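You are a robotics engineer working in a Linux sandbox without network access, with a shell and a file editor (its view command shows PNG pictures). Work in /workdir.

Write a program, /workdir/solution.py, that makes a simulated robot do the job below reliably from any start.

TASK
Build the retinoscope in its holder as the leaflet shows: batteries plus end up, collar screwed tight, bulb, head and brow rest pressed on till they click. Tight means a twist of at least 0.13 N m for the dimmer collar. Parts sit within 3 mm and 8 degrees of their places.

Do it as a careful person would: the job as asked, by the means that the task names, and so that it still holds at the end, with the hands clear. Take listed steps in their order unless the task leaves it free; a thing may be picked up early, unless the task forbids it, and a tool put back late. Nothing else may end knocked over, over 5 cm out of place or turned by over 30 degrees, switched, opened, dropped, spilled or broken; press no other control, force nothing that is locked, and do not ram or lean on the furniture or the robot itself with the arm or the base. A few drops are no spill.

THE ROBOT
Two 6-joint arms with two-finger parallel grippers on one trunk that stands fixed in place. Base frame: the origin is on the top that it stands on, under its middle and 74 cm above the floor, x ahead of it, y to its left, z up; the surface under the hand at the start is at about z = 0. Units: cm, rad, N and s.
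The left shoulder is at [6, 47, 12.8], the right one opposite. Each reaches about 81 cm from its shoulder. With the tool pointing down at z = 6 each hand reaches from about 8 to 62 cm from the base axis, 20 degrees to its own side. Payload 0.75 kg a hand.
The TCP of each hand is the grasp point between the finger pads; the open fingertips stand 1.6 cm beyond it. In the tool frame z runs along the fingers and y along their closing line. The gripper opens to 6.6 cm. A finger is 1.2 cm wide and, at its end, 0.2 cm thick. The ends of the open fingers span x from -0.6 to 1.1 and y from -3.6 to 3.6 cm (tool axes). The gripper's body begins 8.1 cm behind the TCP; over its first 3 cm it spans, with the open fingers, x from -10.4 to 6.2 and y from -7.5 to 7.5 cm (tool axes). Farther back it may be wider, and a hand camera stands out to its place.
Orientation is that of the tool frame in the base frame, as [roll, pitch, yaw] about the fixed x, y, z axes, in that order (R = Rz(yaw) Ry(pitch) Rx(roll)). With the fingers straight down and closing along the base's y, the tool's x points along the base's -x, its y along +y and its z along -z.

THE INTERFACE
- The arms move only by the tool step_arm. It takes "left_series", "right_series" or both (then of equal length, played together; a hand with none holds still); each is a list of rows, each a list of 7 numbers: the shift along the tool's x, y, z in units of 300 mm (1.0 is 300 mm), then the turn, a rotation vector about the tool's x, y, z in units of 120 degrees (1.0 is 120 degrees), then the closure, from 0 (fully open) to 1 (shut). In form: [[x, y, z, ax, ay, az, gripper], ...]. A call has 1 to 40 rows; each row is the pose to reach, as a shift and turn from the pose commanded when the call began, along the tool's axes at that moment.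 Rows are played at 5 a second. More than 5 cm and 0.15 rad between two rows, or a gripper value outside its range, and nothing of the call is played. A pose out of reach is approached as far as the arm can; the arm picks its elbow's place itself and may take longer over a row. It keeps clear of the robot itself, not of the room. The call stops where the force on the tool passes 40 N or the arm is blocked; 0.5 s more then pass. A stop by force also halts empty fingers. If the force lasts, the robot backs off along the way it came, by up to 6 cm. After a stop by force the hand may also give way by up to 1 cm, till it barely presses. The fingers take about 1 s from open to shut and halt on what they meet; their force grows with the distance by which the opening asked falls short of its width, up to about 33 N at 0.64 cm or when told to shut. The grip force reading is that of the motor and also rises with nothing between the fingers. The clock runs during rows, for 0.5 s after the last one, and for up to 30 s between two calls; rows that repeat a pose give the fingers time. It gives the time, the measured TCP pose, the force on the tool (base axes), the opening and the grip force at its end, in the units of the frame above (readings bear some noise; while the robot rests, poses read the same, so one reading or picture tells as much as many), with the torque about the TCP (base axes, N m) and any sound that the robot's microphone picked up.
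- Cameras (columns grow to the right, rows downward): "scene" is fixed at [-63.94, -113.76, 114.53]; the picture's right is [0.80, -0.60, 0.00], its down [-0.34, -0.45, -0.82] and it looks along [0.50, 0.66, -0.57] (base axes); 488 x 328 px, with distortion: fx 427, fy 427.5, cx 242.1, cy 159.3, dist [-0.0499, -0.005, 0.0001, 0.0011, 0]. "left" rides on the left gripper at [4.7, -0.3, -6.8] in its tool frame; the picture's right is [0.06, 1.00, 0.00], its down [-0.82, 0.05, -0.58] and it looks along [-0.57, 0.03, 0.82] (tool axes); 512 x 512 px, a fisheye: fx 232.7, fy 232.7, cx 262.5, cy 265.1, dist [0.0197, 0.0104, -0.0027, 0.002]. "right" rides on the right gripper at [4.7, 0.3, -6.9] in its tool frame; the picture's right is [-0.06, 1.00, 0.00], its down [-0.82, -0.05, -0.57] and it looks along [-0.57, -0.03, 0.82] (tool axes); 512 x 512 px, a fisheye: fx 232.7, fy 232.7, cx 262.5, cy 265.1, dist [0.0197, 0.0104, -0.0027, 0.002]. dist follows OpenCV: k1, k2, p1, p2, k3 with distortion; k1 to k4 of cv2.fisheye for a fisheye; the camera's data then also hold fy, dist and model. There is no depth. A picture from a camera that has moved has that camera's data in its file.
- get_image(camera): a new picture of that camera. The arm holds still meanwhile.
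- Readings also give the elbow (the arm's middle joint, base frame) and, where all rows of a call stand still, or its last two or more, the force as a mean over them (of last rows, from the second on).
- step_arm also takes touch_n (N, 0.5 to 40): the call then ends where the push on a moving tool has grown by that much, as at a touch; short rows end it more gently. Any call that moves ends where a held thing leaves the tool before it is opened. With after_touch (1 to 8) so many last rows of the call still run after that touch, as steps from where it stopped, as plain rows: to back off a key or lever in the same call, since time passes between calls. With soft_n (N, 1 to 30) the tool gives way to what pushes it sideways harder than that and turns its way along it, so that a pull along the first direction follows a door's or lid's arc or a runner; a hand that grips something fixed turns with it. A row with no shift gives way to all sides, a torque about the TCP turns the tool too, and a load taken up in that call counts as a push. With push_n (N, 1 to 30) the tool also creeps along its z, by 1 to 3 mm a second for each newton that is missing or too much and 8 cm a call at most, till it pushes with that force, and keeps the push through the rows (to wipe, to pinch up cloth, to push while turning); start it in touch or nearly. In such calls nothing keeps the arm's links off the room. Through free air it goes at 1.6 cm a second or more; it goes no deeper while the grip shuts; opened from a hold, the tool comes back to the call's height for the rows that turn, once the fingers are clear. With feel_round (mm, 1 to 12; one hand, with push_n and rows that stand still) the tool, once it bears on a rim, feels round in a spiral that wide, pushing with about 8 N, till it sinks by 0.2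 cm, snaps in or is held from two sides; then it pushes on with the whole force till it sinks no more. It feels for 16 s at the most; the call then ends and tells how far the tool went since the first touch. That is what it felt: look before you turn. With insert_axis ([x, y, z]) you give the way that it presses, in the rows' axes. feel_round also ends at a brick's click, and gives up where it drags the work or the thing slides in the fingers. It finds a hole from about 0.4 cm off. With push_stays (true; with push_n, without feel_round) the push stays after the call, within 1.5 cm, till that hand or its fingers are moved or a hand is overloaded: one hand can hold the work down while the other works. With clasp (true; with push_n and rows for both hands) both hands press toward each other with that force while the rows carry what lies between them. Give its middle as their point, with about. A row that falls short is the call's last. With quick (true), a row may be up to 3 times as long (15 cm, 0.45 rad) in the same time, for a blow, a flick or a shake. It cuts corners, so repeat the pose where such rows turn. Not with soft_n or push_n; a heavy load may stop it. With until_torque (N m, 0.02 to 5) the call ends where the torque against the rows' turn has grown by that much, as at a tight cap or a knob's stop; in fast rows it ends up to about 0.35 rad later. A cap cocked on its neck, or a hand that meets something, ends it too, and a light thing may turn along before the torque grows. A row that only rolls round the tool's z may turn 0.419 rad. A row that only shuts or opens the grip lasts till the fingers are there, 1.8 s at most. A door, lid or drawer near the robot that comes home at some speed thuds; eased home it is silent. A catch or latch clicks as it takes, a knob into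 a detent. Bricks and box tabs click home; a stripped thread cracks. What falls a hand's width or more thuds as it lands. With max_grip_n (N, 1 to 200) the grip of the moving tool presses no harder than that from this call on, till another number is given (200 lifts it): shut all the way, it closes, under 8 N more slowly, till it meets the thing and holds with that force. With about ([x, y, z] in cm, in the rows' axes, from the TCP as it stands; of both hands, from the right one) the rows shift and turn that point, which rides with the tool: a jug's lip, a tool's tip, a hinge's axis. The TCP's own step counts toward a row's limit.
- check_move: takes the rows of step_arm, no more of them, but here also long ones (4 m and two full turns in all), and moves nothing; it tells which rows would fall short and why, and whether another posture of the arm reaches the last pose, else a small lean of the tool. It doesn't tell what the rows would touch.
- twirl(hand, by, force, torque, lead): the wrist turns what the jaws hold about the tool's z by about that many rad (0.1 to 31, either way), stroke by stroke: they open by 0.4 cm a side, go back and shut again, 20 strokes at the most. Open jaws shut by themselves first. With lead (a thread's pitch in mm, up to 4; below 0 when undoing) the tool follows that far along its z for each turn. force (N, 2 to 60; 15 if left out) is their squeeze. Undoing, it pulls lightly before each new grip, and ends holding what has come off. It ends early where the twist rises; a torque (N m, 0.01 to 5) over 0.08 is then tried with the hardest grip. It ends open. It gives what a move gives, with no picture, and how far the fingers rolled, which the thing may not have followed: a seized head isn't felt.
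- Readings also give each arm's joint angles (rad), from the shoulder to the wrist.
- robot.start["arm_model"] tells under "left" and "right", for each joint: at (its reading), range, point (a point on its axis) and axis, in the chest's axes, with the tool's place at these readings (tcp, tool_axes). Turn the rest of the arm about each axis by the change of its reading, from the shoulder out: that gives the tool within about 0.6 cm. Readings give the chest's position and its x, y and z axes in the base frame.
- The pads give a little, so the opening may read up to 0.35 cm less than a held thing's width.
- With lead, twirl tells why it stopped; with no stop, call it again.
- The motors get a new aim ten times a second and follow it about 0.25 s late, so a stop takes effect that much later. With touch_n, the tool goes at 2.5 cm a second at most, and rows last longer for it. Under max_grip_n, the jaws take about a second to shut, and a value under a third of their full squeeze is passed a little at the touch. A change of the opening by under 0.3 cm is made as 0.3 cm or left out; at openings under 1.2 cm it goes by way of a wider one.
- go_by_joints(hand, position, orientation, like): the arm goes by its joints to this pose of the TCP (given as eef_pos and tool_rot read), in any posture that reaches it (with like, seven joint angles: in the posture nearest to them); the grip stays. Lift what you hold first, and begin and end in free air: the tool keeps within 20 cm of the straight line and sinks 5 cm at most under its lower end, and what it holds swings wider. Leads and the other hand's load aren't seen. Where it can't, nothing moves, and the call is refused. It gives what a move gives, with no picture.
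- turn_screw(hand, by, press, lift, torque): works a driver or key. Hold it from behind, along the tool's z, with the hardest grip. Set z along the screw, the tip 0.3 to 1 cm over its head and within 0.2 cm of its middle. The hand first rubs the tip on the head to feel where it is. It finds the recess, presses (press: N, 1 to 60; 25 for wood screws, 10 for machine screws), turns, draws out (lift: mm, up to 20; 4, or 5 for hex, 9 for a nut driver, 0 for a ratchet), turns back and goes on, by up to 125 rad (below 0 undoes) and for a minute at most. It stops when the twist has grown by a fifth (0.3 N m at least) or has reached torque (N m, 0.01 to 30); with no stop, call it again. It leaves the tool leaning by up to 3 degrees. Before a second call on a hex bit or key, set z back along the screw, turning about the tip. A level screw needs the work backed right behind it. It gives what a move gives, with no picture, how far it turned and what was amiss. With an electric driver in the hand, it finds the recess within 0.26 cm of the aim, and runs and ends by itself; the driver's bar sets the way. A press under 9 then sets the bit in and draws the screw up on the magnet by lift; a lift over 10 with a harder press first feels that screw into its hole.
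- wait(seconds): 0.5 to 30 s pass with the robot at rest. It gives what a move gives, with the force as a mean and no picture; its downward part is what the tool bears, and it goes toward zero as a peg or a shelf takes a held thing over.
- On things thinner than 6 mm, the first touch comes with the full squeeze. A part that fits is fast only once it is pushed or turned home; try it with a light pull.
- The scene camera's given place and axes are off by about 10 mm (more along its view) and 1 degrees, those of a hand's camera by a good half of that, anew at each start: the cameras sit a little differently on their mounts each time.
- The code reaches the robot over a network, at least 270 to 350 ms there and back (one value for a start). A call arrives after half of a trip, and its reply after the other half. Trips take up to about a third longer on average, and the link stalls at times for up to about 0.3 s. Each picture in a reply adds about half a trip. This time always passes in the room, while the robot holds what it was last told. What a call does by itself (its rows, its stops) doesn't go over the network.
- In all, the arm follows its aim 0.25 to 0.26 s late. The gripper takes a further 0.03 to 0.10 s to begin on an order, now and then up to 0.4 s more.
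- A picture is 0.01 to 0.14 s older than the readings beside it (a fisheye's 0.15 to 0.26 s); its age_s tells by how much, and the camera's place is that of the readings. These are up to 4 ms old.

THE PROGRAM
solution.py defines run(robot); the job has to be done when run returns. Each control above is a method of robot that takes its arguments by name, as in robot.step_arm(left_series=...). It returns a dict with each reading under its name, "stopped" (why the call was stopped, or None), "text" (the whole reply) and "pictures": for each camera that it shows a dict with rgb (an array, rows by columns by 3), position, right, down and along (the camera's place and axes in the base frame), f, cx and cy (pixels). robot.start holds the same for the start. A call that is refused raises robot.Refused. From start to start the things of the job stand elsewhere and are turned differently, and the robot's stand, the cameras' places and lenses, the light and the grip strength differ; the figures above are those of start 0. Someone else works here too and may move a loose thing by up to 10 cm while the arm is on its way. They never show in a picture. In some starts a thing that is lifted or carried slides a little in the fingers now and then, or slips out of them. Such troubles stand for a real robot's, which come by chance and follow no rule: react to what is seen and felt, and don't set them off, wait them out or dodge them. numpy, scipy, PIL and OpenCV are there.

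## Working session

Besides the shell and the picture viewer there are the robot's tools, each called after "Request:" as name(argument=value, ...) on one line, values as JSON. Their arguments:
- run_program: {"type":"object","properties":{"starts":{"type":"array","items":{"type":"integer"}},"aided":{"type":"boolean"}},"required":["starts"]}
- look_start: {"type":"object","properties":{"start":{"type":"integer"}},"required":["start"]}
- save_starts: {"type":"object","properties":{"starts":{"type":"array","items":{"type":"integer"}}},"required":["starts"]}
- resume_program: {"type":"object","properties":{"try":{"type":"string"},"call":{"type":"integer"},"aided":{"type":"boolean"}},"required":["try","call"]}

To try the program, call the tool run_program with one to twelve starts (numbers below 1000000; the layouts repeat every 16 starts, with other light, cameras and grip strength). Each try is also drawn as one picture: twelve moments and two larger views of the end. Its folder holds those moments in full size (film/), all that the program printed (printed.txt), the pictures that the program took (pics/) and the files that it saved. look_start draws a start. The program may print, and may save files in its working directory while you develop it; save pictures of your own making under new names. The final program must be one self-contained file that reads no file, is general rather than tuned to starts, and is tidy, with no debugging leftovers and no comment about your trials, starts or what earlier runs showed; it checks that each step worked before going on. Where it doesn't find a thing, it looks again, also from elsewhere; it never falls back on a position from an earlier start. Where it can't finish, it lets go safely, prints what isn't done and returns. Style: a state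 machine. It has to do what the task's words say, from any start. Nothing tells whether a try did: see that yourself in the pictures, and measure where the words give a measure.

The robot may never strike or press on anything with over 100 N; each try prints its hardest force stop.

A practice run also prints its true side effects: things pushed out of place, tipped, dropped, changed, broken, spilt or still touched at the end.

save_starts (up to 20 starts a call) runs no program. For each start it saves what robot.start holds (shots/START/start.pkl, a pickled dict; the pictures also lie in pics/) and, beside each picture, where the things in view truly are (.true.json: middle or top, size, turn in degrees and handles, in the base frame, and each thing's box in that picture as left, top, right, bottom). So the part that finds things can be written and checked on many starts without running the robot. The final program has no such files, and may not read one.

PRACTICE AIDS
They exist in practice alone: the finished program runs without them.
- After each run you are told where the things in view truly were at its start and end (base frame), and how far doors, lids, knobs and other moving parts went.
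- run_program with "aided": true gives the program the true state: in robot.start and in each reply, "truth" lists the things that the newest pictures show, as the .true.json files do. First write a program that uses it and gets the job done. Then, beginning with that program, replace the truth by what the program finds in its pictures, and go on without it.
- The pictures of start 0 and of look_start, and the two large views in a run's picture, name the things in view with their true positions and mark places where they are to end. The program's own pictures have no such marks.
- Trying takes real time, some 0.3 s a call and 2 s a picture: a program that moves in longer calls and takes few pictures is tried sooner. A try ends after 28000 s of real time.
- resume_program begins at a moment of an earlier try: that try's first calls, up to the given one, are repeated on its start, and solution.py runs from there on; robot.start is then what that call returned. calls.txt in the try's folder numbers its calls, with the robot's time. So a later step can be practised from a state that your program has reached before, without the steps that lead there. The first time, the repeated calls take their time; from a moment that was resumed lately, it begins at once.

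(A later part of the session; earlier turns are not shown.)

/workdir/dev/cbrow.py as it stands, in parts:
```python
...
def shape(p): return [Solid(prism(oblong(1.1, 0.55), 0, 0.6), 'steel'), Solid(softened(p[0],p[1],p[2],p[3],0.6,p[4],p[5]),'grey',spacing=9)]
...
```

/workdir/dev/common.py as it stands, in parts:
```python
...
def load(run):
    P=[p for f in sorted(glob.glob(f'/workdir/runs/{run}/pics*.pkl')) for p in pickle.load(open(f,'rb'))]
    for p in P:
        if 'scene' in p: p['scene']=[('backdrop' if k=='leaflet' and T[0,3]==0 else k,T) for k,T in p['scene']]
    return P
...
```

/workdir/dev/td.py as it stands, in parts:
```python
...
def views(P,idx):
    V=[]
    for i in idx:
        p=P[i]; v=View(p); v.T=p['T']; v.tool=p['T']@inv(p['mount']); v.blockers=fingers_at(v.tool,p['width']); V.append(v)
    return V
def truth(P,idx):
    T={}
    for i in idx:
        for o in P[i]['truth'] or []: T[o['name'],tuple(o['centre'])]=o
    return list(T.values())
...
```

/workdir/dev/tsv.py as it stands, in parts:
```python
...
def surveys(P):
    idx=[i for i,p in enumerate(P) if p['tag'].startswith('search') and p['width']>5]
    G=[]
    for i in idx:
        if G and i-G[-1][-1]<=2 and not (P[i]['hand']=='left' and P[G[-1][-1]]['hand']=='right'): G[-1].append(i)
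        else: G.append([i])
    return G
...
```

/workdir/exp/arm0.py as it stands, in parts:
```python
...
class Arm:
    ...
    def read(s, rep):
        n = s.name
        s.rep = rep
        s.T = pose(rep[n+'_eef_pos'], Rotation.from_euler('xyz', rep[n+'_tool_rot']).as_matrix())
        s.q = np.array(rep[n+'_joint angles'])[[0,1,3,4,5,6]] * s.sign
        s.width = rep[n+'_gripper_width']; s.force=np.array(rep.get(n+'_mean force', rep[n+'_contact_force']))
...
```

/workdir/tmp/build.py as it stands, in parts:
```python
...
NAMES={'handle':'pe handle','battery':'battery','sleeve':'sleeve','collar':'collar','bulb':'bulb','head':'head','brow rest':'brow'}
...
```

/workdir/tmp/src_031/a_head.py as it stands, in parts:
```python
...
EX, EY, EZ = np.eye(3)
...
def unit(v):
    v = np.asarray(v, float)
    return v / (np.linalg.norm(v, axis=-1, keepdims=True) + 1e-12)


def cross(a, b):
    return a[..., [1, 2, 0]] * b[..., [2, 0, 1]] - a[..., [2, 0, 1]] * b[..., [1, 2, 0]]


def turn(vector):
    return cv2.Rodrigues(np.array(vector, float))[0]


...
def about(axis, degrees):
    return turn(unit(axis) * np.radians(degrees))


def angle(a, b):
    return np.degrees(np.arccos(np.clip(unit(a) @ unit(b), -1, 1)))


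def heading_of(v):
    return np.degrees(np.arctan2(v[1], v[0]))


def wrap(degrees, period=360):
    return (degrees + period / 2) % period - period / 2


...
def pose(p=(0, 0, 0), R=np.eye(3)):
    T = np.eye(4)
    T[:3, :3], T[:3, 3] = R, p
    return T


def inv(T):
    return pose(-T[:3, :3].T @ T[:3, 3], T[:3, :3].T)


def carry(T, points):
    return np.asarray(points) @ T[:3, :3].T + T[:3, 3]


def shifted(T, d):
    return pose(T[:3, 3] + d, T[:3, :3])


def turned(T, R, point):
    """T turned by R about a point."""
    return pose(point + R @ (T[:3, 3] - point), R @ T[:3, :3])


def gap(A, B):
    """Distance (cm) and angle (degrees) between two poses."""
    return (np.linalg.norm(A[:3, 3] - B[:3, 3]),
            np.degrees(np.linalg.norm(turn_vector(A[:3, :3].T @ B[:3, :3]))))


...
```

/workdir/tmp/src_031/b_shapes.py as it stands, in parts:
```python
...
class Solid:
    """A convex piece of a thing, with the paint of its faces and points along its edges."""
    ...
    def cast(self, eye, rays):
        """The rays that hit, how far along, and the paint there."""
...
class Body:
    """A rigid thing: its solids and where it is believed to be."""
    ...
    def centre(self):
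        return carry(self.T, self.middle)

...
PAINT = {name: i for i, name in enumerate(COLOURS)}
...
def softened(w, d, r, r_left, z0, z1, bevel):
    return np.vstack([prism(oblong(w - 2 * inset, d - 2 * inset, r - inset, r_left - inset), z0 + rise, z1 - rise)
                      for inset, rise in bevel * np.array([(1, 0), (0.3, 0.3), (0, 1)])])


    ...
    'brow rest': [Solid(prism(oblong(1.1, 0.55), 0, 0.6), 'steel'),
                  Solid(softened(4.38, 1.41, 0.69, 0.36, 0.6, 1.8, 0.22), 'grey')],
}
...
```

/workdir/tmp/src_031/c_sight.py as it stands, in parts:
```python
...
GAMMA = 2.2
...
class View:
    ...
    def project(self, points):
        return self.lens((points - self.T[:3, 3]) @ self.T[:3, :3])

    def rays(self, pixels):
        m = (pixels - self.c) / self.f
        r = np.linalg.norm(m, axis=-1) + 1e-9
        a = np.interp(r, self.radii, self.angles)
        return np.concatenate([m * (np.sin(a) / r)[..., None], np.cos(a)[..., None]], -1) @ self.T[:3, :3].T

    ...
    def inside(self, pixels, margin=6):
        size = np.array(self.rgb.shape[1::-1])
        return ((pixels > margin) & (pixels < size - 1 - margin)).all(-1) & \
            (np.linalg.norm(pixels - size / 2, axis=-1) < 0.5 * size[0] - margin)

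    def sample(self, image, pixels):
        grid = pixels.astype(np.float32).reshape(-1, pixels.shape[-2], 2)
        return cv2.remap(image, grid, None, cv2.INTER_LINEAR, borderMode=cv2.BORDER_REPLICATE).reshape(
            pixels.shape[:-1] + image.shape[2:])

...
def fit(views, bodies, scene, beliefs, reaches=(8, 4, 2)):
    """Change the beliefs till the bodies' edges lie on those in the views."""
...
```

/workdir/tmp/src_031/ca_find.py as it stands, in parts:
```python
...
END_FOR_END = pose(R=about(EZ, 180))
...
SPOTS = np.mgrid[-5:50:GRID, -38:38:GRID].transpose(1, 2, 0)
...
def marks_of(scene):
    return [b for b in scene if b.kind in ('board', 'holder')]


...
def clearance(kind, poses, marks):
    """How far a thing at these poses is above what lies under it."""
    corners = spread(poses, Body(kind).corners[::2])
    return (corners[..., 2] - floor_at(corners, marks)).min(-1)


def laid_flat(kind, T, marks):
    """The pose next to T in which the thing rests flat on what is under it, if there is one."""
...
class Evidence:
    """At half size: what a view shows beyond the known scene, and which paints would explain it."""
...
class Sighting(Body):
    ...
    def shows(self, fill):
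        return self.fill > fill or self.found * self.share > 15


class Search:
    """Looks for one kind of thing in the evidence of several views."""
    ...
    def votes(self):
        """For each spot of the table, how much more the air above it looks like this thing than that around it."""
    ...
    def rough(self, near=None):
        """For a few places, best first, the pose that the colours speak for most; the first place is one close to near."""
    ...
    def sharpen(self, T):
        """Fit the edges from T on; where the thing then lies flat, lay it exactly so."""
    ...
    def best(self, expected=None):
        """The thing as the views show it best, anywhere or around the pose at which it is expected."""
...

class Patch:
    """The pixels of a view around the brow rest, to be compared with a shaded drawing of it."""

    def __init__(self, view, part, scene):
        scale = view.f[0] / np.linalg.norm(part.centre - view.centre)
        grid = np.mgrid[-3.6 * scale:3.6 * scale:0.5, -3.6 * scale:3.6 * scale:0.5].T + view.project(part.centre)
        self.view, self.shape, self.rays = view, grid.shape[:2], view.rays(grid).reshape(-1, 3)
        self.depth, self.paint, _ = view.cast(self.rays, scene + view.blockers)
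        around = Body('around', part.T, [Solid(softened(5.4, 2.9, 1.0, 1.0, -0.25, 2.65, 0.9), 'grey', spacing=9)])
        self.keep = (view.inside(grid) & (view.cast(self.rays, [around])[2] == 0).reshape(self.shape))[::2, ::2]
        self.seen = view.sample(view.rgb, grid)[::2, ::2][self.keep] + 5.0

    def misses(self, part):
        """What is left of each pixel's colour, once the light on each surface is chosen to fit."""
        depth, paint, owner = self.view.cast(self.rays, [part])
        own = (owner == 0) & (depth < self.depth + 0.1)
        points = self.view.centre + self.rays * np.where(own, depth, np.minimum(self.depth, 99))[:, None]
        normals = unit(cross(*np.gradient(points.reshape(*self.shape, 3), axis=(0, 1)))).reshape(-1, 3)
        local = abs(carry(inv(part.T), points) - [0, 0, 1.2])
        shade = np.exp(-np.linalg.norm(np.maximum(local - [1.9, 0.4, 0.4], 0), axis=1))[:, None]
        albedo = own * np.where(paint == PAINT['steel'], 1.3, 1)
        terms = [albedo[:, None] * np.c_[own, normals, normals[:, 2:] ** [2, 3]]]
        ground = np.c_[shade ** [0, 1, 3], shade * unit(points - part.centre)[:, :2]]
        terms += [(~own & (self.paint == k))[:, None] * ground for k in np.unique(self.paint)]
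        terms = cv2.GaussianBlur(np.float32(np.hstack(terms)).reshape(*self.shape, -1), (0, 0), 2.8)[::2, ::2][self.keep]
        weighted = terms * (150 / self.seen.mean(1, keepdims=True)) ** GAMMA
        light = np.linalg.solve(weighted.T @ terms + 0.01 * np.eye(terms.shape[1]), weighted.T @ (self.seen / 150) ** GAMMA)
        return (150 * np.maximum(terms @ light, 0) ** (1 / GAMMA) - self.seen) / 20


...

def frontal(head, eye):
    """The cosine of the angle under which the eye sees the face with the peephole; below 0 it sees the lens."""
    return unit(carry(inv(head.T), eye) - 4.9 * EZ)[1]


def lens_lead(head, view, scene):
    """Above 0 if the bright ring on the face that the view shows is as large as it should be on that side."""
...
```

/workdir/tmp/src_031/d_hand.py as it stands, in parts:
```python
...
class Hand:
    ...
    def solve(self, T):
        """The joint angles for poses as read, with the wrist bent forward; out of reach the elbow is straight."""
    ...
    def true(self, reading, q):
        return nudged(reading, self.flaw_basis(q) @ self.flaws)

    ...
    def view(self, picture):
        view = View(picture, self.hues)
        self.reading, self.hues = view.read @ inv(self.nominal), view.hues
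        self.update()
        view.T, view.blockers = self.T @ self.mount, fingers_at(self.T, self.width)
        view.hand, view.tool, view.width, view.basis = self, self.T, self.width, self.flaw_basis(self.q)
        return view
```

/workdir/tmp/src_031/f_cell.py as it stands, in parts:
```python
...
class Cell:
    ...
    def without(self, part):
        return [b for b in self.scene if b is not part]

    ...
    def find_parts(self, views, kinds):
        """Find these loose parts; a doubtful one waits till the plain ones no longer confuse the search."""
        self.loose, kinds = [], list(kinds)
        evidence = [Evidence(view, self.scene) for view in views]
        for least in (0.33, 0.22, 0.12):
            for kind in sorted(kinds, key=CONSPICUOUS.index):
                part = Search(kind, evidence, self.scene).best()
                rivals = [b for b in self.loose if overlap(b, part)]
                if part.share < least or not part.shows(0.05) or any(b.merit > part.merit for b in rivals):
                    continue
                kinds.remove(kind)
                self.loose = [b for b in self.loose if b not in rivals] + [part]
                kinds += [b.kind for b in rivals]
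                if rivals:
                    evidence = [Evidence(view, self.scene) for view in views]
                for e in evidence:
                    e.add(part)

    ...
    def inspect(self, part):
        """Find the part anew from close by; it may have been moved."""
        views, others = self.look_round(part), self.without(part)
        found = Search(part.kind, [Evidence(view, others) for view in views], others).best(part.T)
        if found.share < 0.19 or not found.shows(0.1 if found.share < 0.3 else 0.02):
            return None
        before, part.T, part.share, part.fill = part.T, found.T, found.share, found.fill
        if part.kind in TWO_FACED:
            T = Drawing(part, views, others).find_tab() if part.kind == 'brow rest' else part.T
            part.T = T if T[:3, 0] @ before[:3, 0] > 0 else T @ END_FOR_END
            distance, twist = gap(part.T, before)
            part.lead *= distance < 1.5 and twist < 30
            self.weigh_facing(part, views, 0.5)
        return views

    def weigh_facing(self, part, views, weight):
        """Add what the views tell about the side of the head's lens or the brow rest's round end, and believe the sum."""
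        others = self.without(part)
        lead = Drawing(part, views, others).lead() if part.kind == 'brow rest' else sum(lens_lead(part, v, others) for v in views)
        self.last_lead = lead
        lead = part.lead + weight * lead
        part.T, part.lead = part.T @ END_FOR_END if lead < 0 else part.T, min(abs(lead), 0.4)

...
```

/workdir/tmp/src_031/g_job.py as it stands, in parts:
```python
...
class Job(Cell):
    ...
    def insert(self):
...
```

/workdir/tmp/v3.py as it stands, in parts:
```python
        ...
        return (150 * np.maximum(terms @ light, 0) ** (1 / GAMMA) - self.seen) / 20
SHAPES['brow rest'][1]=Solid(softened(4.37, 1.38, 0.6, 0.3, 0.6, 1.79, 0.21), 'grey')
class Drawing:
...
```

```bash
cd /workdir; export OMP_NUM_THREADS=1 OPENBLAS_NUM_THREADS=1; cat dev/ed.py
cat > tmp/e.py <<'E'
import sys; sys.path.insert(0,'dev')
s=open('src/ca_find.py').read()
a=s.index('class Patch:'); b=s.index('def frontal(')
new='''def tab_sides(T):
    """The brow rest's pose, and those in which its tab is on another of its long sides."""
    return [T @ turned(pose(), about(EX, x), 1.2 * EZ) for x in (0, 90, 180, 270)]


class Patch:
    """The pixels of a view around the brow rest, to be compared with a shaded drawing of it."""

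    def __init__(self, view, part, scene):
        distance = np.linalg.norm(part.centre - view.centre)
        half = 3.6 * view.f[0] / distance
        grid = np.mgrid[-half:half:0.5, -half:half:0.5].T + view.project(part.centre)
        self.view, self.shape, self.rays = view, grid.shape[:2], view.rays(grid).reshape(-1, 3)
        self.depth, paint, _ = view.cast(self.rays, scene + view.blockers)
        self.on_head = (paint == PAINT['black']) & (self.depth < distance + 8)
        around = Body('around', part.T, [Solid(softened(5.4, 2.9, 1.0, 1.0, -0.25, 2.65, 0.9), 'grey', spacing=9)])
        self.keep = (view.inside(grid) & (view.cast(self.rays, [around])[2] == 0).reshape(self.shape))[::2, ::2]
        colours = view.sample(view.rgb, grid) + 5.0
        self.seen = colours[::2, ::2][self.keep]
        outlines = [Body(part.kind, T) for T in tab_sides(part.T) + [part.T @ END_FOR_END]]
        self.behind = self.filled_in((colours / 150) ** GAMMA, self.on_head | (view.cast(self.rays, outlines)[2] >= 0))

    def filled_in(self, light, hidden):
        """The light of the background, carried on from nearby to where it is hidden."""
        clear = cv2.distanceTransform(np.uint8(~hidden).reshape(self.shape), cv2.DIST_L2, 3) > 5
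        known = np.float32(np.dstack([light, clear]) * clear[..., None])
        known += sum(cv2.GaussianBlur(known, (0, 0), reach) * 0.01 ** k for k, reach in enumerate((2, 4, 10, 30), 1))
        return (known[..., :3] / (known[..., 3:] + 1e-20)).reshape(-1, 3)

    def misses(self, part, blur):
        """What is left of each pixel's colour, once the light on each surface is chosen to fit."""
        depth, paint, owner = self.view.cast(self.rays, [part])
        own = (owner == 0) & (depth < self.depth + 0.1)
        points = self.view.centre + self.rays * np.where(own, depth, np.minimum(self.depth, 99))[:, None]
        normals = unit(cross(*np.gradient(points.reshape(*self.shape, 3), axis=(0, 1)))).reshape(-1, 3)
        local = abs(carry(inv(part.T), points) - [0, 0, 1.2])
        shade = np.exp(-np.linalg.norm(np.maximum(local - [1.9, 0.4, 0.4], 0), axis=1))[:, None]
        shadow = np.c_[shade ** [1, 3], shade * unit(points - part.centre)[:, :2]] * self.behind[:, 1:2]
        albedo = own * np.where(paint == PAINT['steel'], 1.3, 1)
        terms = np.c_[albedo[:, None] * np.c_[own, normals, normals[:, 2:] ** [2, 3]], ~own & self.on_head,
                      (~own & ~self.on_head)[:, None] * np.c_[self.behind, shadow]]
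        terms = cv2.GaussianBlur(np.float32(terms).reshape(*self.shape, -1), (0, 0), blur)[::2, ::2][self.keep]
        weighted = terms * (150 / self.seen.mean(1, keepdims=True)) ** GAMMA
        light = np.linalg.solve(weighted.T @ terms + 0.01 * np.eye(terms.shape[1]), weighted.T @ (self.seen / 150) ** GAMMA)
        return (150 * np.maximum(terms @ light, 0) ** (1 / GAMMA) - self.seen) / 20


class Drawing:
    """Compares poses of the brow rest, which have nearly one outline, by how like the views its drawing is."""

    def __init__(self, part, views, scene):
        self.part, self.marks = part, marks_of(scene)
        self.patches = [Patch(view, part, scene) for view in views]

    def misses(self, T, blur):
        return np.vstack([patch.misses(Body(self.part.kind, T), blur) for patch in self.patches])

    def polished(self, T, blur=2.3):
        """What is left to miss next to T, how the ends look (1 as drawn, -1 exchanged), and the pose and blur there."""
        def moved(d):
            return shifted(turned(T, turn(0.035 * d[3:6]), carry(T, 1.2 * EZ)), 0.05 * d[:3]), np.clip(blur + 0.3 * d[6], 1.3, 3.5)

        drawn, exchanged = self.misses(T, blur), self.misses(T @ END_FOR_END, blur)
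        J = np.array([self.misses(*moved(d)) - self.misses(*moved(-d)) for d in np.eye(7)] + [drawn - exchanged]) / 2
        left = miss = (drawn + exchanged) / 2
        for _ in range(4):
            weighted = (J / (1 + (left ** 2).sum(1, keepdims=True))).reshape(8, -1)
            step = -np.linalg.solve(weighted @ J.reshape(8, -1).T + np.eye(8), weighted @ miss.ravel())
            left = miss + np.tensordot(step, J, 1)
        sunk = max(-clearance(self.part.kind, moved(step)[0], self.marks) - 0.15, 0)
        return np.log1p((left ** 2).sum(1)).sum() + 1500 * sunk, step[7], moved(step)

    def find_tab(self):
        """The pose with the tab on the side where it is."""
        guesses = [(T,) for T in tab_sides(self.part.T)]
        for count in (4, 4, 2):
            guesses = [guess for _, _, guess in sorted((self.polished(*guess) for guess in guesses[:count]), key=lambda p: p[0])]
        flat = laid_flat(self.part.kind, guesses[0][0], self.marks)
        return guesses[0][0] if flat is None else flat


def end_lead(rest, view, scene):
    """Above 0 if the brow rest's rounder end shows where it is believed to be."""
    drawing = Drawing(rest, [view], scene)
    return drawing.polished(*drawing.polished(rest.T)[2])[1] / 2


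'''
open('src/ca_find.py','w').write(s[:a]+new+s[b:])
s=open('src/b_shapes.py').read()
s=s.replace("softened(4.38, 1.41, 0.69, 0.36, 0.6, 1.8, 0.22)","softened(4.37, 1.38, 0.6, 0.3, 0.6, 1.79, 0.21)")
open('src/b_shapes.py','w').write(s)
s=open('src/f_cell.py').read()
s=s.replace("""        others = self.without(part)
        lead = Drawing(part, views, others).lead() if part.kind == 'brow rest' else sum(lens_lead(part, v, others) for v in views)
""","""        lead = sum((lens_lead if part.kind == 'head' else end_lead)(part, view, self.without(part)) for view in views)
""")
open('src/f_cell.py','w').write(s)
E
python tmp/e.py
cat > dev/ttab.py <<'E'
from td import *
C=[c for c in pickle.load(open('tmp/brow.pkl','rb')) if c['tag']=='locat']
def g(c):
    P=c['P']; B=[Body(*b) for b in P[1]['scene']]; b=B.pop(P[1]['target']); V=views(P,[0,1]); T0=c['T']
    f=Search(b.kind,[Evidence(v,B) for v in V],B).best(shifted(T0,[0.3,-0.2,0])); t=time.time()
    T=Drawing(f,V,B).find_tab(); t=time.time()-t
    f.T=T if T[:3,0]@T0[:3,0]>0 else T@END_FOR_END
    o=[o for o in P[1]['truth'] if 'brow' in o['name']][0]
    r=(angle(f.axis,EZ),o['tilt'],wrap(heading_of(f.T[:3,0])-o['yaw']),np.linalg.norm(f.centre-carry(T0,f.middle)),gap(f.T,T0)[1],sum(end_lead(f,v,B) for v in V),t)
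    return r,'%-10s '%c['name']+'t%3.0f/%3.0f dy%4.0f gap %.2f %3.0f lead %5.2f %.0fs'%r
import multiprocessing as mp
with mp.Pool(2) as pool: R=pool.map(g,C)
print('\n'.join(t for r,t in R if r[4]>4 or r[3]>0.1 or r[5]<0.15)); a=np.array([r for r,t in R]); print(len(a),a.mean(0),a.std(0))
E
time timeout 570 python dev/ttab.py
```

```text
def sub(f,old,new,cnt=1):
    f='/workdir/'+f; s=open(f).read(); assert old in s,(f,old); open(f,'w').write(s.replace(old,new,cnt))
def between(f,a,b,new):
    f='/workdir/'+f; s=open(f).read(); i=s.index(a); j=s.index(b,i); open(f,'w').write(s[:i]+new+s[j:])
030/39:84  t 90/ 90 dy  -1 gap 0.03   0 lead  0.12 8s
030/40:92  t  0/  0 dy  -0 gap 0.11   0 lead  0.69 9s
030/41:87  t 90/ 90 dy   0 gap 0.08   9 lead  0.96 9s
031/47:92  t 73/ 90 dy   0 gap 1.24 163 lead  0.43 4s
031/49:95  t 90/ 90 dy  -0 gap 0.04   0 lead  0.12 5s
43 [79.74 80.4   0.37  0.07  4.5   0.67  8.69] [44.51 44.67  0.79  0.18 24.49  0.34  1.97]
real	4m43.680s
user	7m1.126s
sys	1m23.549s
```

```bash
cd /workdir; export OMP_NUM_THREADS=1 OPENBLAS_NUM_THREADS=1
cat > tmp/t.py <<'E'
import sys; sys.path.insert(0,'dev')
from td import *
C={c['name']:c for c in pickle.load(open('tmp/brow.pkl','rb'))}
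for n in ('031/47:92','030/41:87'):
    c=C[n]; P=c['P']; B=[Body(*b) for b in P[1]['scene']]; b=B.pop(P[1]['target']); V=views(P,[0,1]); T0=c['T']
    print(T0.round(2), [o for o in P[1]['truth'] if 'brow' in o['name']])
    for off in ([0.3,-0.2,0],[0,0,0],[-0.2,0.2,0]):
        f=Search(b.kind,[Evidence(v,B) for v in V],B).best(shifted(T0,off)); print(n,f.centre,carry(T0,f.middle),gap(f.T,T0),f.share,f.fill,f.merit, angle(f.axis,EZ))
E
python tmp/t.py; sed -n '/^class Sighting/,/^def tab_sides/p' src/ca_find.py
```

```text
[[ 0.5  -0.    0.86  9.38]
 [-0.86  0.    0.5  17.52]
 [-0.   -1.   -0.    0.71]
 [ 0.    0.    0.    1.  ]] [{'name': 'brow rest', 'centre': [10.5, 17.8, 0.7], 'size': [4.4, 1.4, 1.8], 'yaw': -60.0, 'tilt': 90, 'foot_top_z': [0.0, 1.4]}]
031/47:92 [10.44 18.17  0.18] [10.15 17.97  0.71] (np.float64(0.46483633605441255), np.float64(179.93589669588843)) 0.4105307537476038 0.3759589499849107 15.442730483955026 116.41283286725532
031/47:92 [10.48 18.11  0.17] [10.15 17.97  0.71] (np.float64(0.46719879640597994), np.float64(25.759324567707413)) 0.4042300079528892 0.3706708531760011 15.06955676111577 115.75593162850004
031/47:92 [10.48 18.11  0.17] [10.15 17.97  0.71] (np.float64(0.46719879640597994), np.float64(25.759324567707413)) 0.4042300079528892 0.3706708531760011 15.06955676111577 115.75593162850004
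[[ 0.5  -0.14 -0.85 29.17]
 [ 0.86  0.07  0.5  -3.87]
 [-0.02 -0.99  0.16  0.51]
 [ 0.    0.    0.    1.  ]] [{'name': 'brow rest', 'centre': [28.9, -3.2, 0.7], 'size': [4.4, 1.4, 1.8], 'yaw': 60.0, 'tilt': 90, 'foot_top_z': [0.0, 1.4]}]
030/41:87 [28.5  -3.38  0.6 ] [28.4  -3.42  0.65] (np.float64(0.12075399281007568), np.float64(4.187946779898076)) 0.37683021698995756 0.5251181313478928 21.094744476132707 84.7095046804308
030/41:87 [28.5  -3.38  0.6 ] [28.4  -3.42  0.65] (np.float64(0.12075399281007568), np.float64(4.187946779898076)) 0.37683021698995756 0.5251181313478928 21.094744476132707 84.7095046804308
030/41:87 [28.5  -3.38  0.6 ] [28.4  -3.42  0.65] (np.float64(0.12075399281007568), np.float64(4.187946779898076)) 0.37683021698995756 0.5251181313478928 21.094744476132707 84.7095046804308
class Sighting(Body):
    """A thing as a search has placed it: the amount and share of its edges found, and how well its colours fill it."""

    found = share = fill = merit = 0.0

    def shows(self, fill):
        return self.fill > fill or self.found * self.share > 15


class Search:
    """Looks for one kind of thing in the evidence of several views."""

    def __init__(self, kind, evidence, scene):
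        self.kind, self.evidence, self.scene = kind, evidence, scene
        self.marks = marks_of(scene)
        self.body, self.flat = Body(kind, pose()), kind in ('board', 'holder')
        self.rng = np.random.default_rng(1)
        triangles = np.concatenate([s.triangles for s in self.body.solids])
        normals = np.concatenate([s.normals[s.faces] for s in self.body.solids])
        paints = np.concatenate([s.paints[s.faces] for s in self.body.solids])
        areas = np.linalg.norm(cross(triangles[:, 1] - triangles[:, 0], triangles[:, 2] - triangles[:, 0]), axis=1) / 2
        picks = self.rng.permutation(np.searchsorted(np.cumsum(areas), (np.arange(900) + 0.5) / 900 * areas.sum()))
        points = (self.rng.dirichlet(np.ones(3), 900)[:, :, None] * triangles[picks]).sum(1)
        outer = self.body.distance(points + 0.002 * normals[picks]) > 0
        self.points, self.normals, self.paints = points[outer], normals[picks][outer], paints[picks][outer]
        self.area = areas.sum() * outer.mean()

    def scores(self, poses, count=900):
        """The gain in explained pixels for each pose, and how many pixels it would cover."""
        points, normals, paints = self.points[:count], self.normals[:count], self.paints[:count]
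        world, turned_normals = spread(poses, points), normals @ np.swapaxes(poses[:, :3, :3], 1, 2)
        total = np.zeros((2, len(poses)))
        for e in self.evidence:
            to = e.view.centre - world
            facing = np.einsum('...i,...i', to, turned_normals)
            row, column = np.nonzero(facing > 0)
            pixel, seen = e.lookup(world[row, column])
            size = seen * facing[row, column] / np.maximum(np.linalg.norm(to[row, column], axis=-1), 12) ** 3
            total += [np.bincount(row, w, len(poses)) for w in (size * e.gains[paints[column], pixel], size)]
        return total * self.area / len(points) * self.evidence[0].view.f[0] ** 2

    def votes(self):
        """For each spot of the table, how much more the air above it looks like this thing than that around it."""
        size = np.ptp(self.body.corners, axis=0)
        heights = [1.0] if self.flat else np.arange(0.4 * size.min(), min(size.max(), 6) + 0.8, 0.8)
        points = np.array([np.dstack([SPOTS, np.full(SPOTS.shape[:2], z)]) for z in heights])
        total, count = 0.0, 0.7
        for e in self.evidence:
            pixel, seen = e.lookup(points)
            total, count = total + seen * e.gains[np.unique(self.paints)].max(0)[pixel], count + seen
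        here, around = (np.array([cv2.GaussianBlur(level, (0, 0), reach / GRID) for level in total / count])
                        for reach in (0.25 * np.median(size), self.body.radius))
        return (here - np.maximum(around, 0) * (not self.flat)).max(0)

    def settle(self, rotations, middles):
        """Poses with these rotations and middles, kept from sinking into the floor or floating far above it."""
        poses = np.tile(np.eye(4), (len(rotations), 1, 1))
        poses[:, :3, :3], poses[:, :3, 3] = rotations, middles - rotations @ self.body.middle
        height = clearance(self.kind, poses, [] if self.flat else self.marks)
        poses[:, 2, 3] += (0 if self.flat else np.clip(height, -0.1, 0.5)) - height
        return poses

    def climb(self, poses, rounds, count, tilt=0.1):
        """Move each pose to a better one nearby, by random steps that get smaller."""
        for scale in np.geomspace(1, 0.2, rounds):
            noise = scale * self.rng.normal(size=(len(poses), 12, 6))
            noise[:, 0] = 0
            noise[:, 1:] *= self.rng.random((len(poses), 11, 6)) < 0.6
            turns = Rotation.from_rotvec((noise[..., 3:] * [tilt * (not self.flat), tilt * (not self.flat), 0.2]).reshape(-1, 3)).as_matrix()
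            middles = spread(poses, self.body.middle[None]) + noise[..., :3] * (0.25 + 0.08 * self.body.radius)
            tries = self.settle(turns @ np.repeat(poses[:, :3, :3], 12, 0), middles.reshape(-1, 3))
            gains = self.scores(tries, count)[0].reshape(-1, 12)
            poses = tries[12 * np.arange(len(poses)) + gains.argmax(1)]
        return poses

    def distinct(self, poses, limit, count):
        """The best poses, without near copies."""
        chosen = []
        for T in poses[np.argsort(-self.scores(poses, count)[0])]:
            if all(not self.alike(T, other) for other in chosen):
                chosen.append(T)
                if len(chosen) == limit:
                    break
        return np.array(chosen)

    def alike(self, A, B):
        columns = [0, 2] if FOLDS.get(self.kind) == 1 else [2]
        return (np.linalg.norm(carry(A, self.body.middle) - carry(B, self.body.middle)) < 0.3 * self.body.radius
                and (A[:3, columns] * B[:3, columns]).sum(0).min() > 0.94)

    def rough(self, near=None):
        """For a few places, best first, the pose that the colours speak for most; the first place is one close to near."""
        def away(point):
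            return np.linalg.norm(SPOTS - point[:2], axis=-1)

        votes = self.votes() - 0.2 * (abs(SPOTS[..., 0] - 21) > 21)
        for radius in [99] * 8 if near is None else [3] + [14] * 5:
            merits = votes if near is None else np.where(away(near) < radius, votes, -1)
            around = away(SPOTS.reshape(-1, 2)[merits.argmax()])
            odds = (np.exp((merits - merits.max()) / 0.1) * (around < self.body.radius + 1)).ravel()
            spots = SPOTS.reshape(-1, 2)[self.rng.choice(len(odds), 1200, p=odds / odds.sum())]
            rests = np.array(attitudes(self.kind))[self.rng.integers(len(RESTS[self.kind]), size=len(spots))]
            yaws = Rotation.from_rotvec(self.rng.uniform(0, 2 * np.pi, (len(spots), 1)) * EZ).as_matrix()
            poses = self.settle(yaws @ rests, np.c_[spots, np.full(len(spots), -9.0)])
            poses = self.climb(self.distinct(poses, 20, 70), 5, 120)
            T = self.distinct(self.climb(self.distinct(poses, 6, 300), 6, 350), 1, 900)[0]
            yield T
            votes[np.minimum(away(carry(T, self.body.middle)), around + 1) < min(self.body.radius + 0.5, 3)] = -1

    def rivals(self, T):
        """Poses at the place of T in each way of resting, and those that differ from them in details only."""
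        middle, poses = carry(T, self.body.middle), [T]
        for R in attitudes(self.kind):
            yaws = range(0, 360, 20) if abs(R[2, 2]) < 0.9 or self.kind in FOLDS else [0]
            tries = self.settle(np.array([about(EZ, yaw) @ R for yaw in yaws]), middle * [1, 1, -1])
            poses += list(self.climb(self.distinct(tries, 2, 200), 5, 200, tilt=0.03))
        gains = self.scores(np.array(poses))[0]
        poses = self.distinct(np.array(poses)[gains >= gains.max() - 0.45 * abs(gains.max())], 7, 900)
        flips = {'head': [about(EZ, 180)], 'brow rest': [about(EZ, 180)], 'handle': [about(EY, 180)], 'bulb': [about(EY, 180)]}
        poses = list(poses) + [turned(poses[0], poses[0][:3, :3] @ R @ poses[0][:3, :3].T, carry(poses[0], self.body.middle))
                               for R in flips.get(self.kind, [])]
        return self.distinct(np.array(poses), 9, 900)

    def sharpen(self, T):
        """Fit the edges from T on; where the thing then lies flat, lay it exactly so."""
        body, views = Sighting(self.kind, T), [e.view for e in self.evidence]
        views = sorted(views, key=lambda v: -Edges(v, body, self.scene + [body] + v.blockers).weights.sum())[:4]
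        scene = self.scene + [body]
        groups = fit(views, [body], scene, [loose([body], 0.35, 7)], (6, 3, 2))
        level = laid_flat(self.kind, body.T, self.marks)
        if level is not None:
            free, body.T = body.T, level
            flat = fit(views, [body], scene, [loose([body], (0.2, 0.2, 0.04), (0.1, 0.1, 5))], (4, 3, 2))
            found, body.T, level = support(flat)[0], free, body.T
            if found > 0.93 * support(groups)[0]:
                groups, body.T = flat, level
        gain, pixels = self.scores(body.T[None])[:, 0]
        body.found, body.share = support(groups)
        body.fill, body.merit = gain / (pixels + 50), body.found * body.share + gain / 100
        if self.kind == 'handle':
            body.merit += 0.15 * turn_foot(body, views, scene)
        return body

    def jostled(self, body):
        """Fit again from poses close by, since a fit may stick on a highlight or a shadow."""
        for k in range(40):
            if body.share > 0.45 - 0.003 * k:
                break
            T = shifted(turned(body.T, turn(self.rng.normal(0, 0.09, 3)), body.centre), self.rng.normal(0, 0.3, 3))
            body = max(body, self.sharpen(T), key=lambda b: b.merit)
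        return body

    def best(self, expected=None):
        """The thing as the views show it best, anywhere or around the pose at which it is expected."""
        self.tried = [] if expected is None else [self.sharpen(expected)]
        for place in self.rough(None if expected is None else carry(expected, self.body.middle)):
            self.tried += [self.sharpen(T) for T in self.rivals(place)]
            best = max(self.tried, key=lambda b: b.merit)
            if best.share > 0.36 and best.fill > 0.15 and best.found > 20:
                break
        return best if expected is None else self.jostled(best)


def tab_sides(T):
```

```bash
cd /workdir; export OMP_NUM_THREADS=1 OPENBLAS_NUM_THREADS=1; cat dev/par.sh; sed -n '/^def clearance/,/^def laid_flat/p' src/ca_find.py | head -30; cat dev/tsv.py; cat dev/ti.py
```

```text
#!/bin/bash
# par.sh script args..: run on both halves of the starts
export OMP_NUM_THREADS=1 OPENBLAS_NUM_THREADS=1
(timeout 560 python3 "$@" 16 17 2 3 4 5 6 7 > tmp/p1.txt 2>&1 & timeout 560 python3 "$@" 8 9 10 11 12 13 14 15 > tmp/p2.txt 2>&1; wait); cat tmp/p1.txt tmp/p2.txt
def clearance(kind, poses, marks):
    """How far a thing at these poses is above what lies under it."""
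    corners = spread(poses, Body(kind).corners[::2])
    return (corners[..., 2] - floor_at(corners, marks)).min(-1)


def laid_flat(kind, T, marks):
"""tsv.py RUN[:first pic].. : replay find_parts on logged surveys"""
from td import *
ORDER=['handle','battery','battery','collar','bulb','sleeve','head','brow rest']
def surveys(P):
    idx=[i for i,p in enumerate(P) if p['tag'].startswith('search') and p['width']>5]
    G=[]
    for i in idx:
        if G and i-G[-1][-1]<=2 and not (P[i]['hand']=='left' and P[G[-1][-1]]['hand']=='right'): G[-1].append(i)
        else: G.append([i])
    return G
def job(a):
    run,idx=a; P=load(run); B=[Body(*b) for b in P[idx[-1]]['scene']]; c=Cell.__new__(Cell); c.fixtures=B[:4]; c.board,c.holder=B[4:6]
    k=P[idx[0]]['tag'][7:]; kinds=ORDER[ORDER.index(k):]
    c.stack=[b for b in B[6:] if b.kind not in kinds and np.linalg.norm(b.T[:2,3]-c.holder.T[:2,3])<1.5]
    T=truth(P,idx); O=[o for o in truth(P,range(idx[-1]+1)) if 'holder' in o['name']][-1]; G=pose((O['centre']-c.holder.centre)*[1,1,0]); t=time.time()
    c.find_parts(views(P,idx),kinds); miss=list(kinds); [miss.remove(b.kind) for b in c.loose]
    return '%s:%d %.0fs'%(run[4:],idx[0],time.time()-t)+''.join(check(b,T,G,False) for b in c.loose)+(' MISSING %s'%miss if miss else '')
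if __name__=='__main__':
    J=[]
    for a in sys.argv[1:]:
        run,_,only=a.partition(':'); J+=[(run,g) for g in surveys(load(run)) if not only or g[0] in eval('[%s]'%only)]
    import multiprocessing as mp
    with mp.Pool(2) as pool:
        for r in pool.imap(job,J): print(r,flush=True)
"""ti.py RUN kind i j ..: replay an inspection and list the tried poses"""
from td import *
P=load(sys.argv[1]); kind=sys.argv[2]
for i in map(int,sys.argv[3:]):
    B=[Body(*b) for b in P[i]['scene']]; b=B.pop(P[i]['target']); V=views(P,[i-1,i]); S=Search(kind,[Evidence(v,B) for v in V],B); r=S.best(b.T)
    print(i,'truth',[(o['centre'],o['yaw'],o['tilt']) for o in truth(P,[i-1,i]) if NAMES[kind] in o['name']],'-> share %.2f fill %.2f'%(r.share,r.fill))
    for t in sorted(S.tried,key=lambda t:-t.merit)[:5]: print('   ',t.centre.round(2),t.axis.round(2),'found %.0f share %.2f fill %.2f merit %.1f'%(t.found,t.share,t.fill,t.merit))
```

```bash
cd /workdir; awk '/^== locate bulb/{f=1} f' runs/031_start50/printed.txt | cut -c1-190 | head -24; head -8 runs/031_start50/printed.txt | cut -c1-400;  awk '/^== locate bulb/{f=1} f' runs/031_start57/printed.txt | cut -c1-190 | head -24
```

```text
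== locate bulb t602 call 248
== search bulb t602 call 248
  marks afresh False True [0.53 0.37]
  marks [13.3 -15.6 1.4] y-91 [20.3 8.9 1.7] y76 gauge [-0.54  0.51 -0.02]
  parts sleeve [13.8 -11.9 2.3] t0 0.56 | head [19.5 -24.1 2.2] t91 0.55 | brow rest [6.7 -23.3 1.5] t89 0.46 |
!! SETBACK bulb: not seen on the table
== search bulb t640 call 267
  marks afresh False True [0.51 0.42]
  marks [13.3 -15.6 1.4] y-91 [20.2 8.9 1.7] y76 gauge [-0.56  0.47 -0.02]
  parts sleeve [13.7 -11.9 2.3] t0 0.50 | head [19.5 -24.1 2.1] t91 0.52 | brow rest [6.5 -23.3 1.5] t89 0.46 |
!! SETBACK bulb: not seen on the table
== search bulb t694 call 285
  marks afresh False True [0.51 0.38]
  marks [13.3 -15.6 1.4] y-91 [20.3 8.9 1.7] y76 gauge [-0.52  0.46 -0.02]
  parts sleeve [13.7 -11.9 2.3] t0 0.46 | head [19.4 -24.1 2.1] t92 0.50 | brow rest [6.5 -23.3 1.5] t89 0.49 |
!! SETBACK bulb: not seen on the table
== search bulb t749 call 301
  marks afresh False True [0.50 0.40]
  marks [13.3 -15.6 1.4] y-91 [20.2 8.9 1.7] y76 gauge [-0.58  0.47 -0.02]
  parts sleeve [13.7 -11.9 2.3] t0 0.49 | head [19.5 -24.1 2.2] t91 0.59 | bulb [7.5 -9.3 2.4] t0 0.38 | brow rest [6.6 -23.3 1.5] t90 0.47 |
== locate bulb t814 call 319
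  #74 r arm 0.08/0.1 marks [0.50 0.51] w6.61
  #75 r arm 0.07/0.1 marks [0.67 0.52] w6.61
  found 0.36 0.29 bulb [7.5 -9.4 2.6] y-84 t3 /y-93 t0 err [0.29 -0.24 0.11]
== search handle t0 call 0
  marks afresh True True [0.46 0.48]
  marks [13.3 -15.6 1.4] y-91 [20.2 8.8 1.7] y76 gauge [-0.57  0.43 -0.02]
  parts sleeve [13.7 -11.9 2.3] t0 0.55 | battery [7.4 -14.9 3.3] t0 0.50 | battery [13.1 -21.7 3.5] t2 0.38 | head [19.5 -24.1 2.2] t91 0.57 | collar [19.3 -15.8 2.3] t0 0.43 | handle [19.6 -9.8 6.2] t0 0.52 | brow rest [6.6 -23.4 1.5] t89 0.46 |
== locate handle t50 call 24
  #10 r arm 0.05/0.2 marks [0.51 0.47] w6.61
  #11 r arm 0.12/0.1 marks [0.47 0.53] w6.61
  found 0.57 0.25 handle [19.5 -9.8 6.2] y147 t0 /y-93 t0 err [0.31 -0.02 0.02]
== locate bulb t676 call 282
== search bulb t676 call 282
  marks afresh False True [0.53 0.35]
  marks [13.9 -14.8 1.4] y-90 [19.9 12.6 1.7] y50 gauge [-0.15 -0.08 -0.02]
  parts sleeve [13.9 -8.8 2.3] t0 0.51 | head [10.2 -19.9 2.2] t91 0.50 | brow rest [19.6 -25.7 0.7] t84 0.40 |
!! SETBACK bulb: not seen on the table
== search bulb t714 call 301
  marks afresh False True [0.50 0.40]
  marks [13.9 -14.8 1.4] y-90 [19.9 12.6 1.7] y50 gauge [-0.16 -0.07 -0.02]
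  parts sleeve [13.9 -8.8 2.3] t0 0.47 | head [10.2 -19.9 2.2] t91 0.42 | brow rest [19.7 -25.9 0.9] t179 0.34 |
!! SETBACK bulb: not seen on the table
== search bulb t768 call 319
  marks afresh False True [0.50 0.39]
  marks [13.9 -14.8 1.4] y-90 [20.0 12.6 1.7] y50 gauge [-0.14 -0.09 -0.02]
  parts sleeve [13.9 -8.8 2.3] t0 0.49 | head [10.2 -19.9 2.1] t92 0.39 | brow rest [19.5 -26.3 0.7] t90 0.36 |
!! SETBACK bulb: not seen on the table
== search bulb t829 call 335
  marks afresh False True [0.50 0.37]
  marks [13.8 -14.8 1.4] y-90 [19.9 12.6 1.7] y50 gauge [-0.17 -0.11 -0.02]
  parts sleeve [13.9 -8.8 2.3] t0 0.46 | head [10.2 -20.0 2.2] t91 0.48 | bulb [7.8 -8.8 2.4] t0 0.37 | brow rest [19.7 -26.0 0.9] t179 0.39 |
== locate bulb t902 call 353
  #74 r arm 0.22/0.0 marks [0.54 0.48] w6.59
  #75 r arm 0.16/0.1 marks [0.49 0.00] w6.59
  found 0.36 0.25 bulb [7.9 -8.8 2.6] y-118 t1 /y-90 t0 err [-0.18 0.02 0.14]
```

```bash
cd /workdir; export OMP_NUM_THREADS=1 OPENBLAS_NUM_THREADS=1
cat > dev/tvote.py <<'E'
from tsv import *
for a in sys.argv[2:]:
    run,_,only=a.partition(':'); P=load(run); kind=sys.argv[1]
    for idx in surveys(P):
        if only and idx[0] not in eval('[%s]'%only): continue
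        B=[Body(*b) for b in P[idx[-1]]['scene'] if b[0]!=kind]; V=views(P,idx); O=[o for o in truth(P,idx) if NAMES[kind] in o['name']]
        if not O: continue
        H=[o for o in truth(P,range(idx[-1]+1)) if 'holder' in o['name']][-1]; true=O[0]['centre']+(B[5].centre-H['centre'])*[1,1,0]
        S=Search(kind,[Evidence(v,B) for v in V],B); votes=S.votes(); d=np.linalg.norm(SPOTS-true[:2],axis=-1)
        print(a,idx[0],'true',true.round(1),'vote %.2f'%votes[d<0.8].max(),'places',[(tuple(carry(T,S.body.middle)[:2].round().astype(int).tolist()),round(float(votes[np.linalg.norm(SPOTS-carry(T,S.body.middle)[:2],axis=-1)<1].max()),2)) for T in S.rough()])
        b=S.sharpen(pose(true-S.body.middle)); print('    at truth found %.0f share %.2f fill %.2f merit %.1f'%(b.found,b.share,b.fill,b.merit))
        b=S.best(); print('    best',b.centre.round(1),'found %.0f share %.2f fill %.2f merit %.1f'%(b.found,b.share,b.fill,b.merit),flush=True)
E
cd dev; (python tvote.py bulb 031_start50 > ../tmp/p1.txt & python tvote.py bulb 031_start57 > ../tmp/p2.txt; wait); cat ../tmp/p1.txt ../tmp/p2.txt; cd ..; sed -n '/^class Evidence/,/^def /p' src/ca_find.py | head -60; grep -n "'bulb'" -A5 src/b_shapes.py | head -30
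```

```text
031_start50 0 true [ 7.2 -9.2  2.5] vote 0.56 places [((8, -9), 0.56), ((14, -14), 0.28), ((20, -16), -0.0), ((12, -15), 0.37), ((20, -10), 0.0), ((20, -10), 0.0), ((4, -19), 0.22), ((20, -10), 0.0)]
    at truth found 14 share 0.30 fill 0.03 merit 4.6
    best [ 7.4 -9.3  2.4] found 15 share 0.31 fill 0.03 merit 4.9
031_start50 43 true [ 7.3 -9.1  2.5] vote 0.46 places [((21, -9), 0.49), ((8, -9), 0.46), ((21, -11), 0.46), ((21, -12), 0.46), ((18, -9), 0.4), ((13, -25), 0.2), ((20, -8), 0.43), ((14, -12), 0.15)]
    at truth found 16 share 0.32 fill 0.01 merit 5.3
    best [ 7.5 -9.3  2.4] found 16 share 0.32 fill 0.03 merit 5.4
031_start50 51 true [ 7.2 -9.1  2.5] vote 0.47 places [((21, -9), 0.48), ((7, -9), 0.47), ((12, -21), 0.39), ((14, -21), 0.45), ((21, -11), 0.42), ((21, -11), 0.42), ((8, -25), 0.34), ((14, -12), 0.22)]
    at truth found 14 share 0.28 fill -0.02 merit 3.8
    best [ 7.6 -9.3  2.4] found 14 share 0.28 fill 0.00 merit 3.9
031_start50 59 true [ 7.3 -9.1  2.5] vote 0.56 places [((7, -9), 0.56), ((21, -9), 0.52), ((7, -24), 0.5), ((21, -9), 0.49), ((21, -12), 0.4), ((14, -22), 0.42), ((21, -10), 0.52), ((8, -24), 0.45)]
    at truth found 16 share 0.33 fill 0.04 merit 5.4
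    best [ 7.5 -9.3  2.4] found 16 share 0.32 fill 0.05 merit 5.5
031_start50 66 true [ 7.2 -9.1  2.5] vote 0.55 places [((7, -9), 0.55), ((18, -10), 0.38), ((12, -21), 0.36), ((21, -10), 0.43), ((14, -13), 0.31), ((21, -11), 0.44), ((5, -24), 0.31), ((4, -11), 0.37)]
    at truth found 16 share 0.38 fill 0.04 merit 6.3
    best [ 7.5 -9.4  2.6] found 17 share 0.41 fill 0.07 merit 7.5
031_start57 0 true [ 8.  -8.9  2.5] vote 0.59 places [((8, -9), 0.59), ((18, -25), 0.15), ((23, -22), 0.39), ((13, -20), 0.34), ((21, -9), 0.05), ((23, -15), 0.42), ((15, -21), 0.41), ((20, -9), 0.0)]
    at truth found 13 share 0.27 fill -0.00 merit 3.5
    best [ 7.7 -8.8  2.6] found 13 share 0.26 fill 0.00 merit 3.4
031_start57 43 true [ 8.  -8.8  2.5] vote 0.55 places [((8, -9), 0.55), ((22, -9), 0.5), ((10, -24), 0.31), ((19, -8), 0.44), ((21, -11), 0.41), ((23, -13), 0.44), ((21, -8), 0.5), ((18, -25), 0.31)]
    at truth found 13 share 0.27 fill -0.03 merit 3.4
    best [ 7.9 -8.9  2. ] found 9 share 0.17 fill 0.04 merit 2.1
031_start57 51 true [ 8.  -8.8  2.5] vote 0.36 places [((21, -11), 0.36), ((19, -25), 0.23), ((21, -21), 0.41), ((14, -22), 0.44), ((22, -8), 0.48), ((21, -20), 0.41), ((20, -7), 0.46), ((20, -11), 0.34)]
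    at truth found 10 share 0.20 fill -0.07 merit 1.6
    best [ 14.6 -21.5   2.3] found 1 share 0.01 fill -0.28 merit -1.4
031_start57 59 true [ 8.1 -8.8  2.5] vote 0.48 places [((21, -10), 0.42), ((21, -7), 0.45), ((8, -8), 0.48), ((21, -11), 0.4), ((21, -21), 0.41), ((21, -10), 0.42), ((21, -11), 0.4), ((22, -10), 0.45)]
    at truth found 15 share 0.30 fill -0.01 merit 4.4
    best [ 7.8 -8.7  2.6] found 14 share 0.30 fill -0.01 merit 4.2
031_start57 66 true [ 8.  -8.8  2.5] vote 0.57 places [((8, -9), 0.57), ((22, -9), 0.45), ((18, -9), 0.35), ((15, -20), 0.34), ((22, -8), 0.44), ((10, -18), -0.0), ((13, -15), 0.4), ((20, -7), 0.47)]
    at truth found 14 share 0.34 fill 0.05 merit 5.0
    best [ 7.8 -8.8  2.4] found 15 share 0.37 fill 0.05 merit 5.9
class Evidence:
    """At half size: what a view shows beyond the known scene, and which paints would explain it."""

    def __init__(self, view, scene):
        self.view, self.size = view, len(view.rgb) // 2
        pixels = 2.0 * np.mgrid[:self.size, :self.size].T + 0.5
        tone = tones(view.sample(view.rgb, pixels)).reshape(-1, 3)
        self.matches = np.array([match(tone, span, (0.15, 0.025, 0.03)) for span in SPANS])
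        self.rays = view.rays(pixels).reshape(-1, 3)
        palm = Body('palm', view.tool, PALM[:1])
        self.depth, self.paint, _ = view.cast(self.rays, scene + view.blockers + [palm])
        hand = ((self.paint == PAINT['hand']) | ~view.inside(pixels, 10).ravel()).astype(np.uint8)
        self.depth[cv2.dilate(hand.reshape(self.size, -1), np.ones((7, 7), np.uint8)).ravel() > 0] = 0
        self.depth[self.paint == PAINT['room']] = 0
        self.matches[PAINT['table']] *= self.evenness(tone[:, 0])
        self.weigh()

    def evenness(self, light):
        """How well each pixel's brightness agrees with that of the table around it; metal mirrors the table, but darker."""
        def blurred(values):
            return cv2.GaussianBlur(values.reshape(self.size, -1), (0, 0), 12).ravel()

        bare, even = self.matches[PAINT['table']] * (self.paint == PAINT['table']) * (self.depth > 0), 1.0
        for slack in (0.1, 0.25):
            level = blurred(bare * even * light) / (blurred(bare * even) + 1e-9)
            even = np.exp(-0.5 * (np.maximum(abs(light - level) - slack, 0) / 0.12) ** 2)
        return even

    def add(self, body):
        depth, paint, owner = self.view.cast(self.rays, [body])
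        front = (owner == 0) & (depth < self.depth + 0.3)
        self.depth[front], self.paint[front] = depth[front], paint[front]
        self.weigh()

    def weigh(self):
        every = np.arange(len(self.paint))
        steps = (0, 1, -1, self.size, -self.size)
        explained = [self.matches[np.roll(self.paint, k), every] for k in steps]
        self.gains = TELLING * self.matches - np.max(explained + [0.65 * self.matches[PAINT['table']]], axis=0)

    def lookup(self, points):
        """The pixel that shows each point, and whether nothing known hides it."""
        u, v = np.moveaxis(np.clip(self.view.project(points) / 2 + 0.25, 0, self.size - 1).astype(int), -1, 0)
        pixel = v * self.size + u
        return pixel, np.linalg.norm(points - self.view.centre, axis=-1) < self.depth[pixel] + 0.5


class Sighting(Body):
    """A thing as a search has placed it: the amount and share of its edges found, and how well its colours fill it."""

    found = share = fill = merit = 0.0

    def shows(self, fill):
        return self.fill > fill or self.found * self.share > 15


class Search:
    """Looks for one kind of thing in the evidence of several views."""

    def __init__(self, kind, evidence, scene):
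189:    'bulb': [Solid(disc(0.33, 0, 1.0), 'brass'), Solid(disc(0.58, 1.0, 2.4), 'brass'),
190-             Solid(np.vstack([disc(0.35, 2.4, 2.9), layer(circle(0.17, 16), 3.2)]), 'glass')],
191-    'sleeve': [Solid(disc(1.38, 0, 3.0), 'blue'), Solid(disc(1.0, 3.0, 3.005), 'hole'), Solid(disc(1.0, -0.005, 0), 'hole')],
192-    'head': [Solid(disc(0.89, 0, 1.45), 'chrome'), Solid(disc(1.22, 1.45, 2.5), 'black'),
193-             Solid(prism(oblong(2.96, 2.32, 0.6), 2.5, 6.1), 'black'),
194-             Solid(prism(oblong(2.77, 2.15, 0.6), 6.1, 6.8), 'black'), Solid(prism(oblong(1.2, 0.6), 6.8, 6.805), 'hole'),
```

```bash
cd /workdir; export OMP_NUM_THREADS=1 OPENBLAS_NUM_THREADS=1
python - <<'E'
import sys; sys.path.insert(0,'dev'); from ed import *
sub('src/f_cell.py',"""                if part.share < least or not part.shows(0.05) or any(b.merit > part.merit for b in rivals):
""","""                if part.share < least or not part.shows(0.05, -0.05) or any(b.merit > part.merit for b in rivals):
""")
sub('src/f_cell.py',"not found.shows(0.1 if found.share < 0.3 else 0.02)","not found.shows(0.1, 0.02)")
sub('src/ca_find.py',"""    def shows(self, fill):
        return self.fill > fill or self.found * self.share > 15
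""","""    def shows(self, blurry, sharp):
        \"\"\"Whether the colours agree; the least fill is given for a thing with blurry edges and for one with sharp ones.\"\"\"
        return self.fill > np.interp(self.share, (0.22, 0.28), (blurry, sharp)) or self.found * self.share > 15
""")
sub('src/ca_find.py',"""        body.fill, body.merit = gain / (pixels + 50), body.found * body.share + gain / 100
""","""        sunk = max(-clearance(self.kind, body.T, self.marks) - 0.2, 0)
        body.fill, body.merit = gain / (pixels + 50), body.found * body.share * np.exp(-1.5 * sunk) + gain / 100
""")
E
cd dev; time timeout 575 python tsv.py $(ls ../runs | grep ^031_)
```

```text
start35:0 13s
start36:0 22s
start36:37 15s
start36:56 14s
start45:0 9s
start47:0 17s
start47:78 8s
start48:0 17s
start48:18 8s
start49:0 23s
start50:0 18s
start50:43 13s
start50:51 13s
start50:59 13s
start50:66 9s
start53:0 9s
start53:22 12s
start53:39 17s
start54:0 26s
start57:0 29s bulb d0.4 t7/0 dy0 (0.24 0.04) | collar d0.4 t15/20 dy0 (0.19 0.36) |
start57:43 11s
start57:51 19s MISSING ['bulb']
start57:59 16s
start57:66 7s
start59:0 7s
start60:0 8s
start60:81 2s
real	3m12.656s
user	6m10.691s
sys	0m3.949s
```

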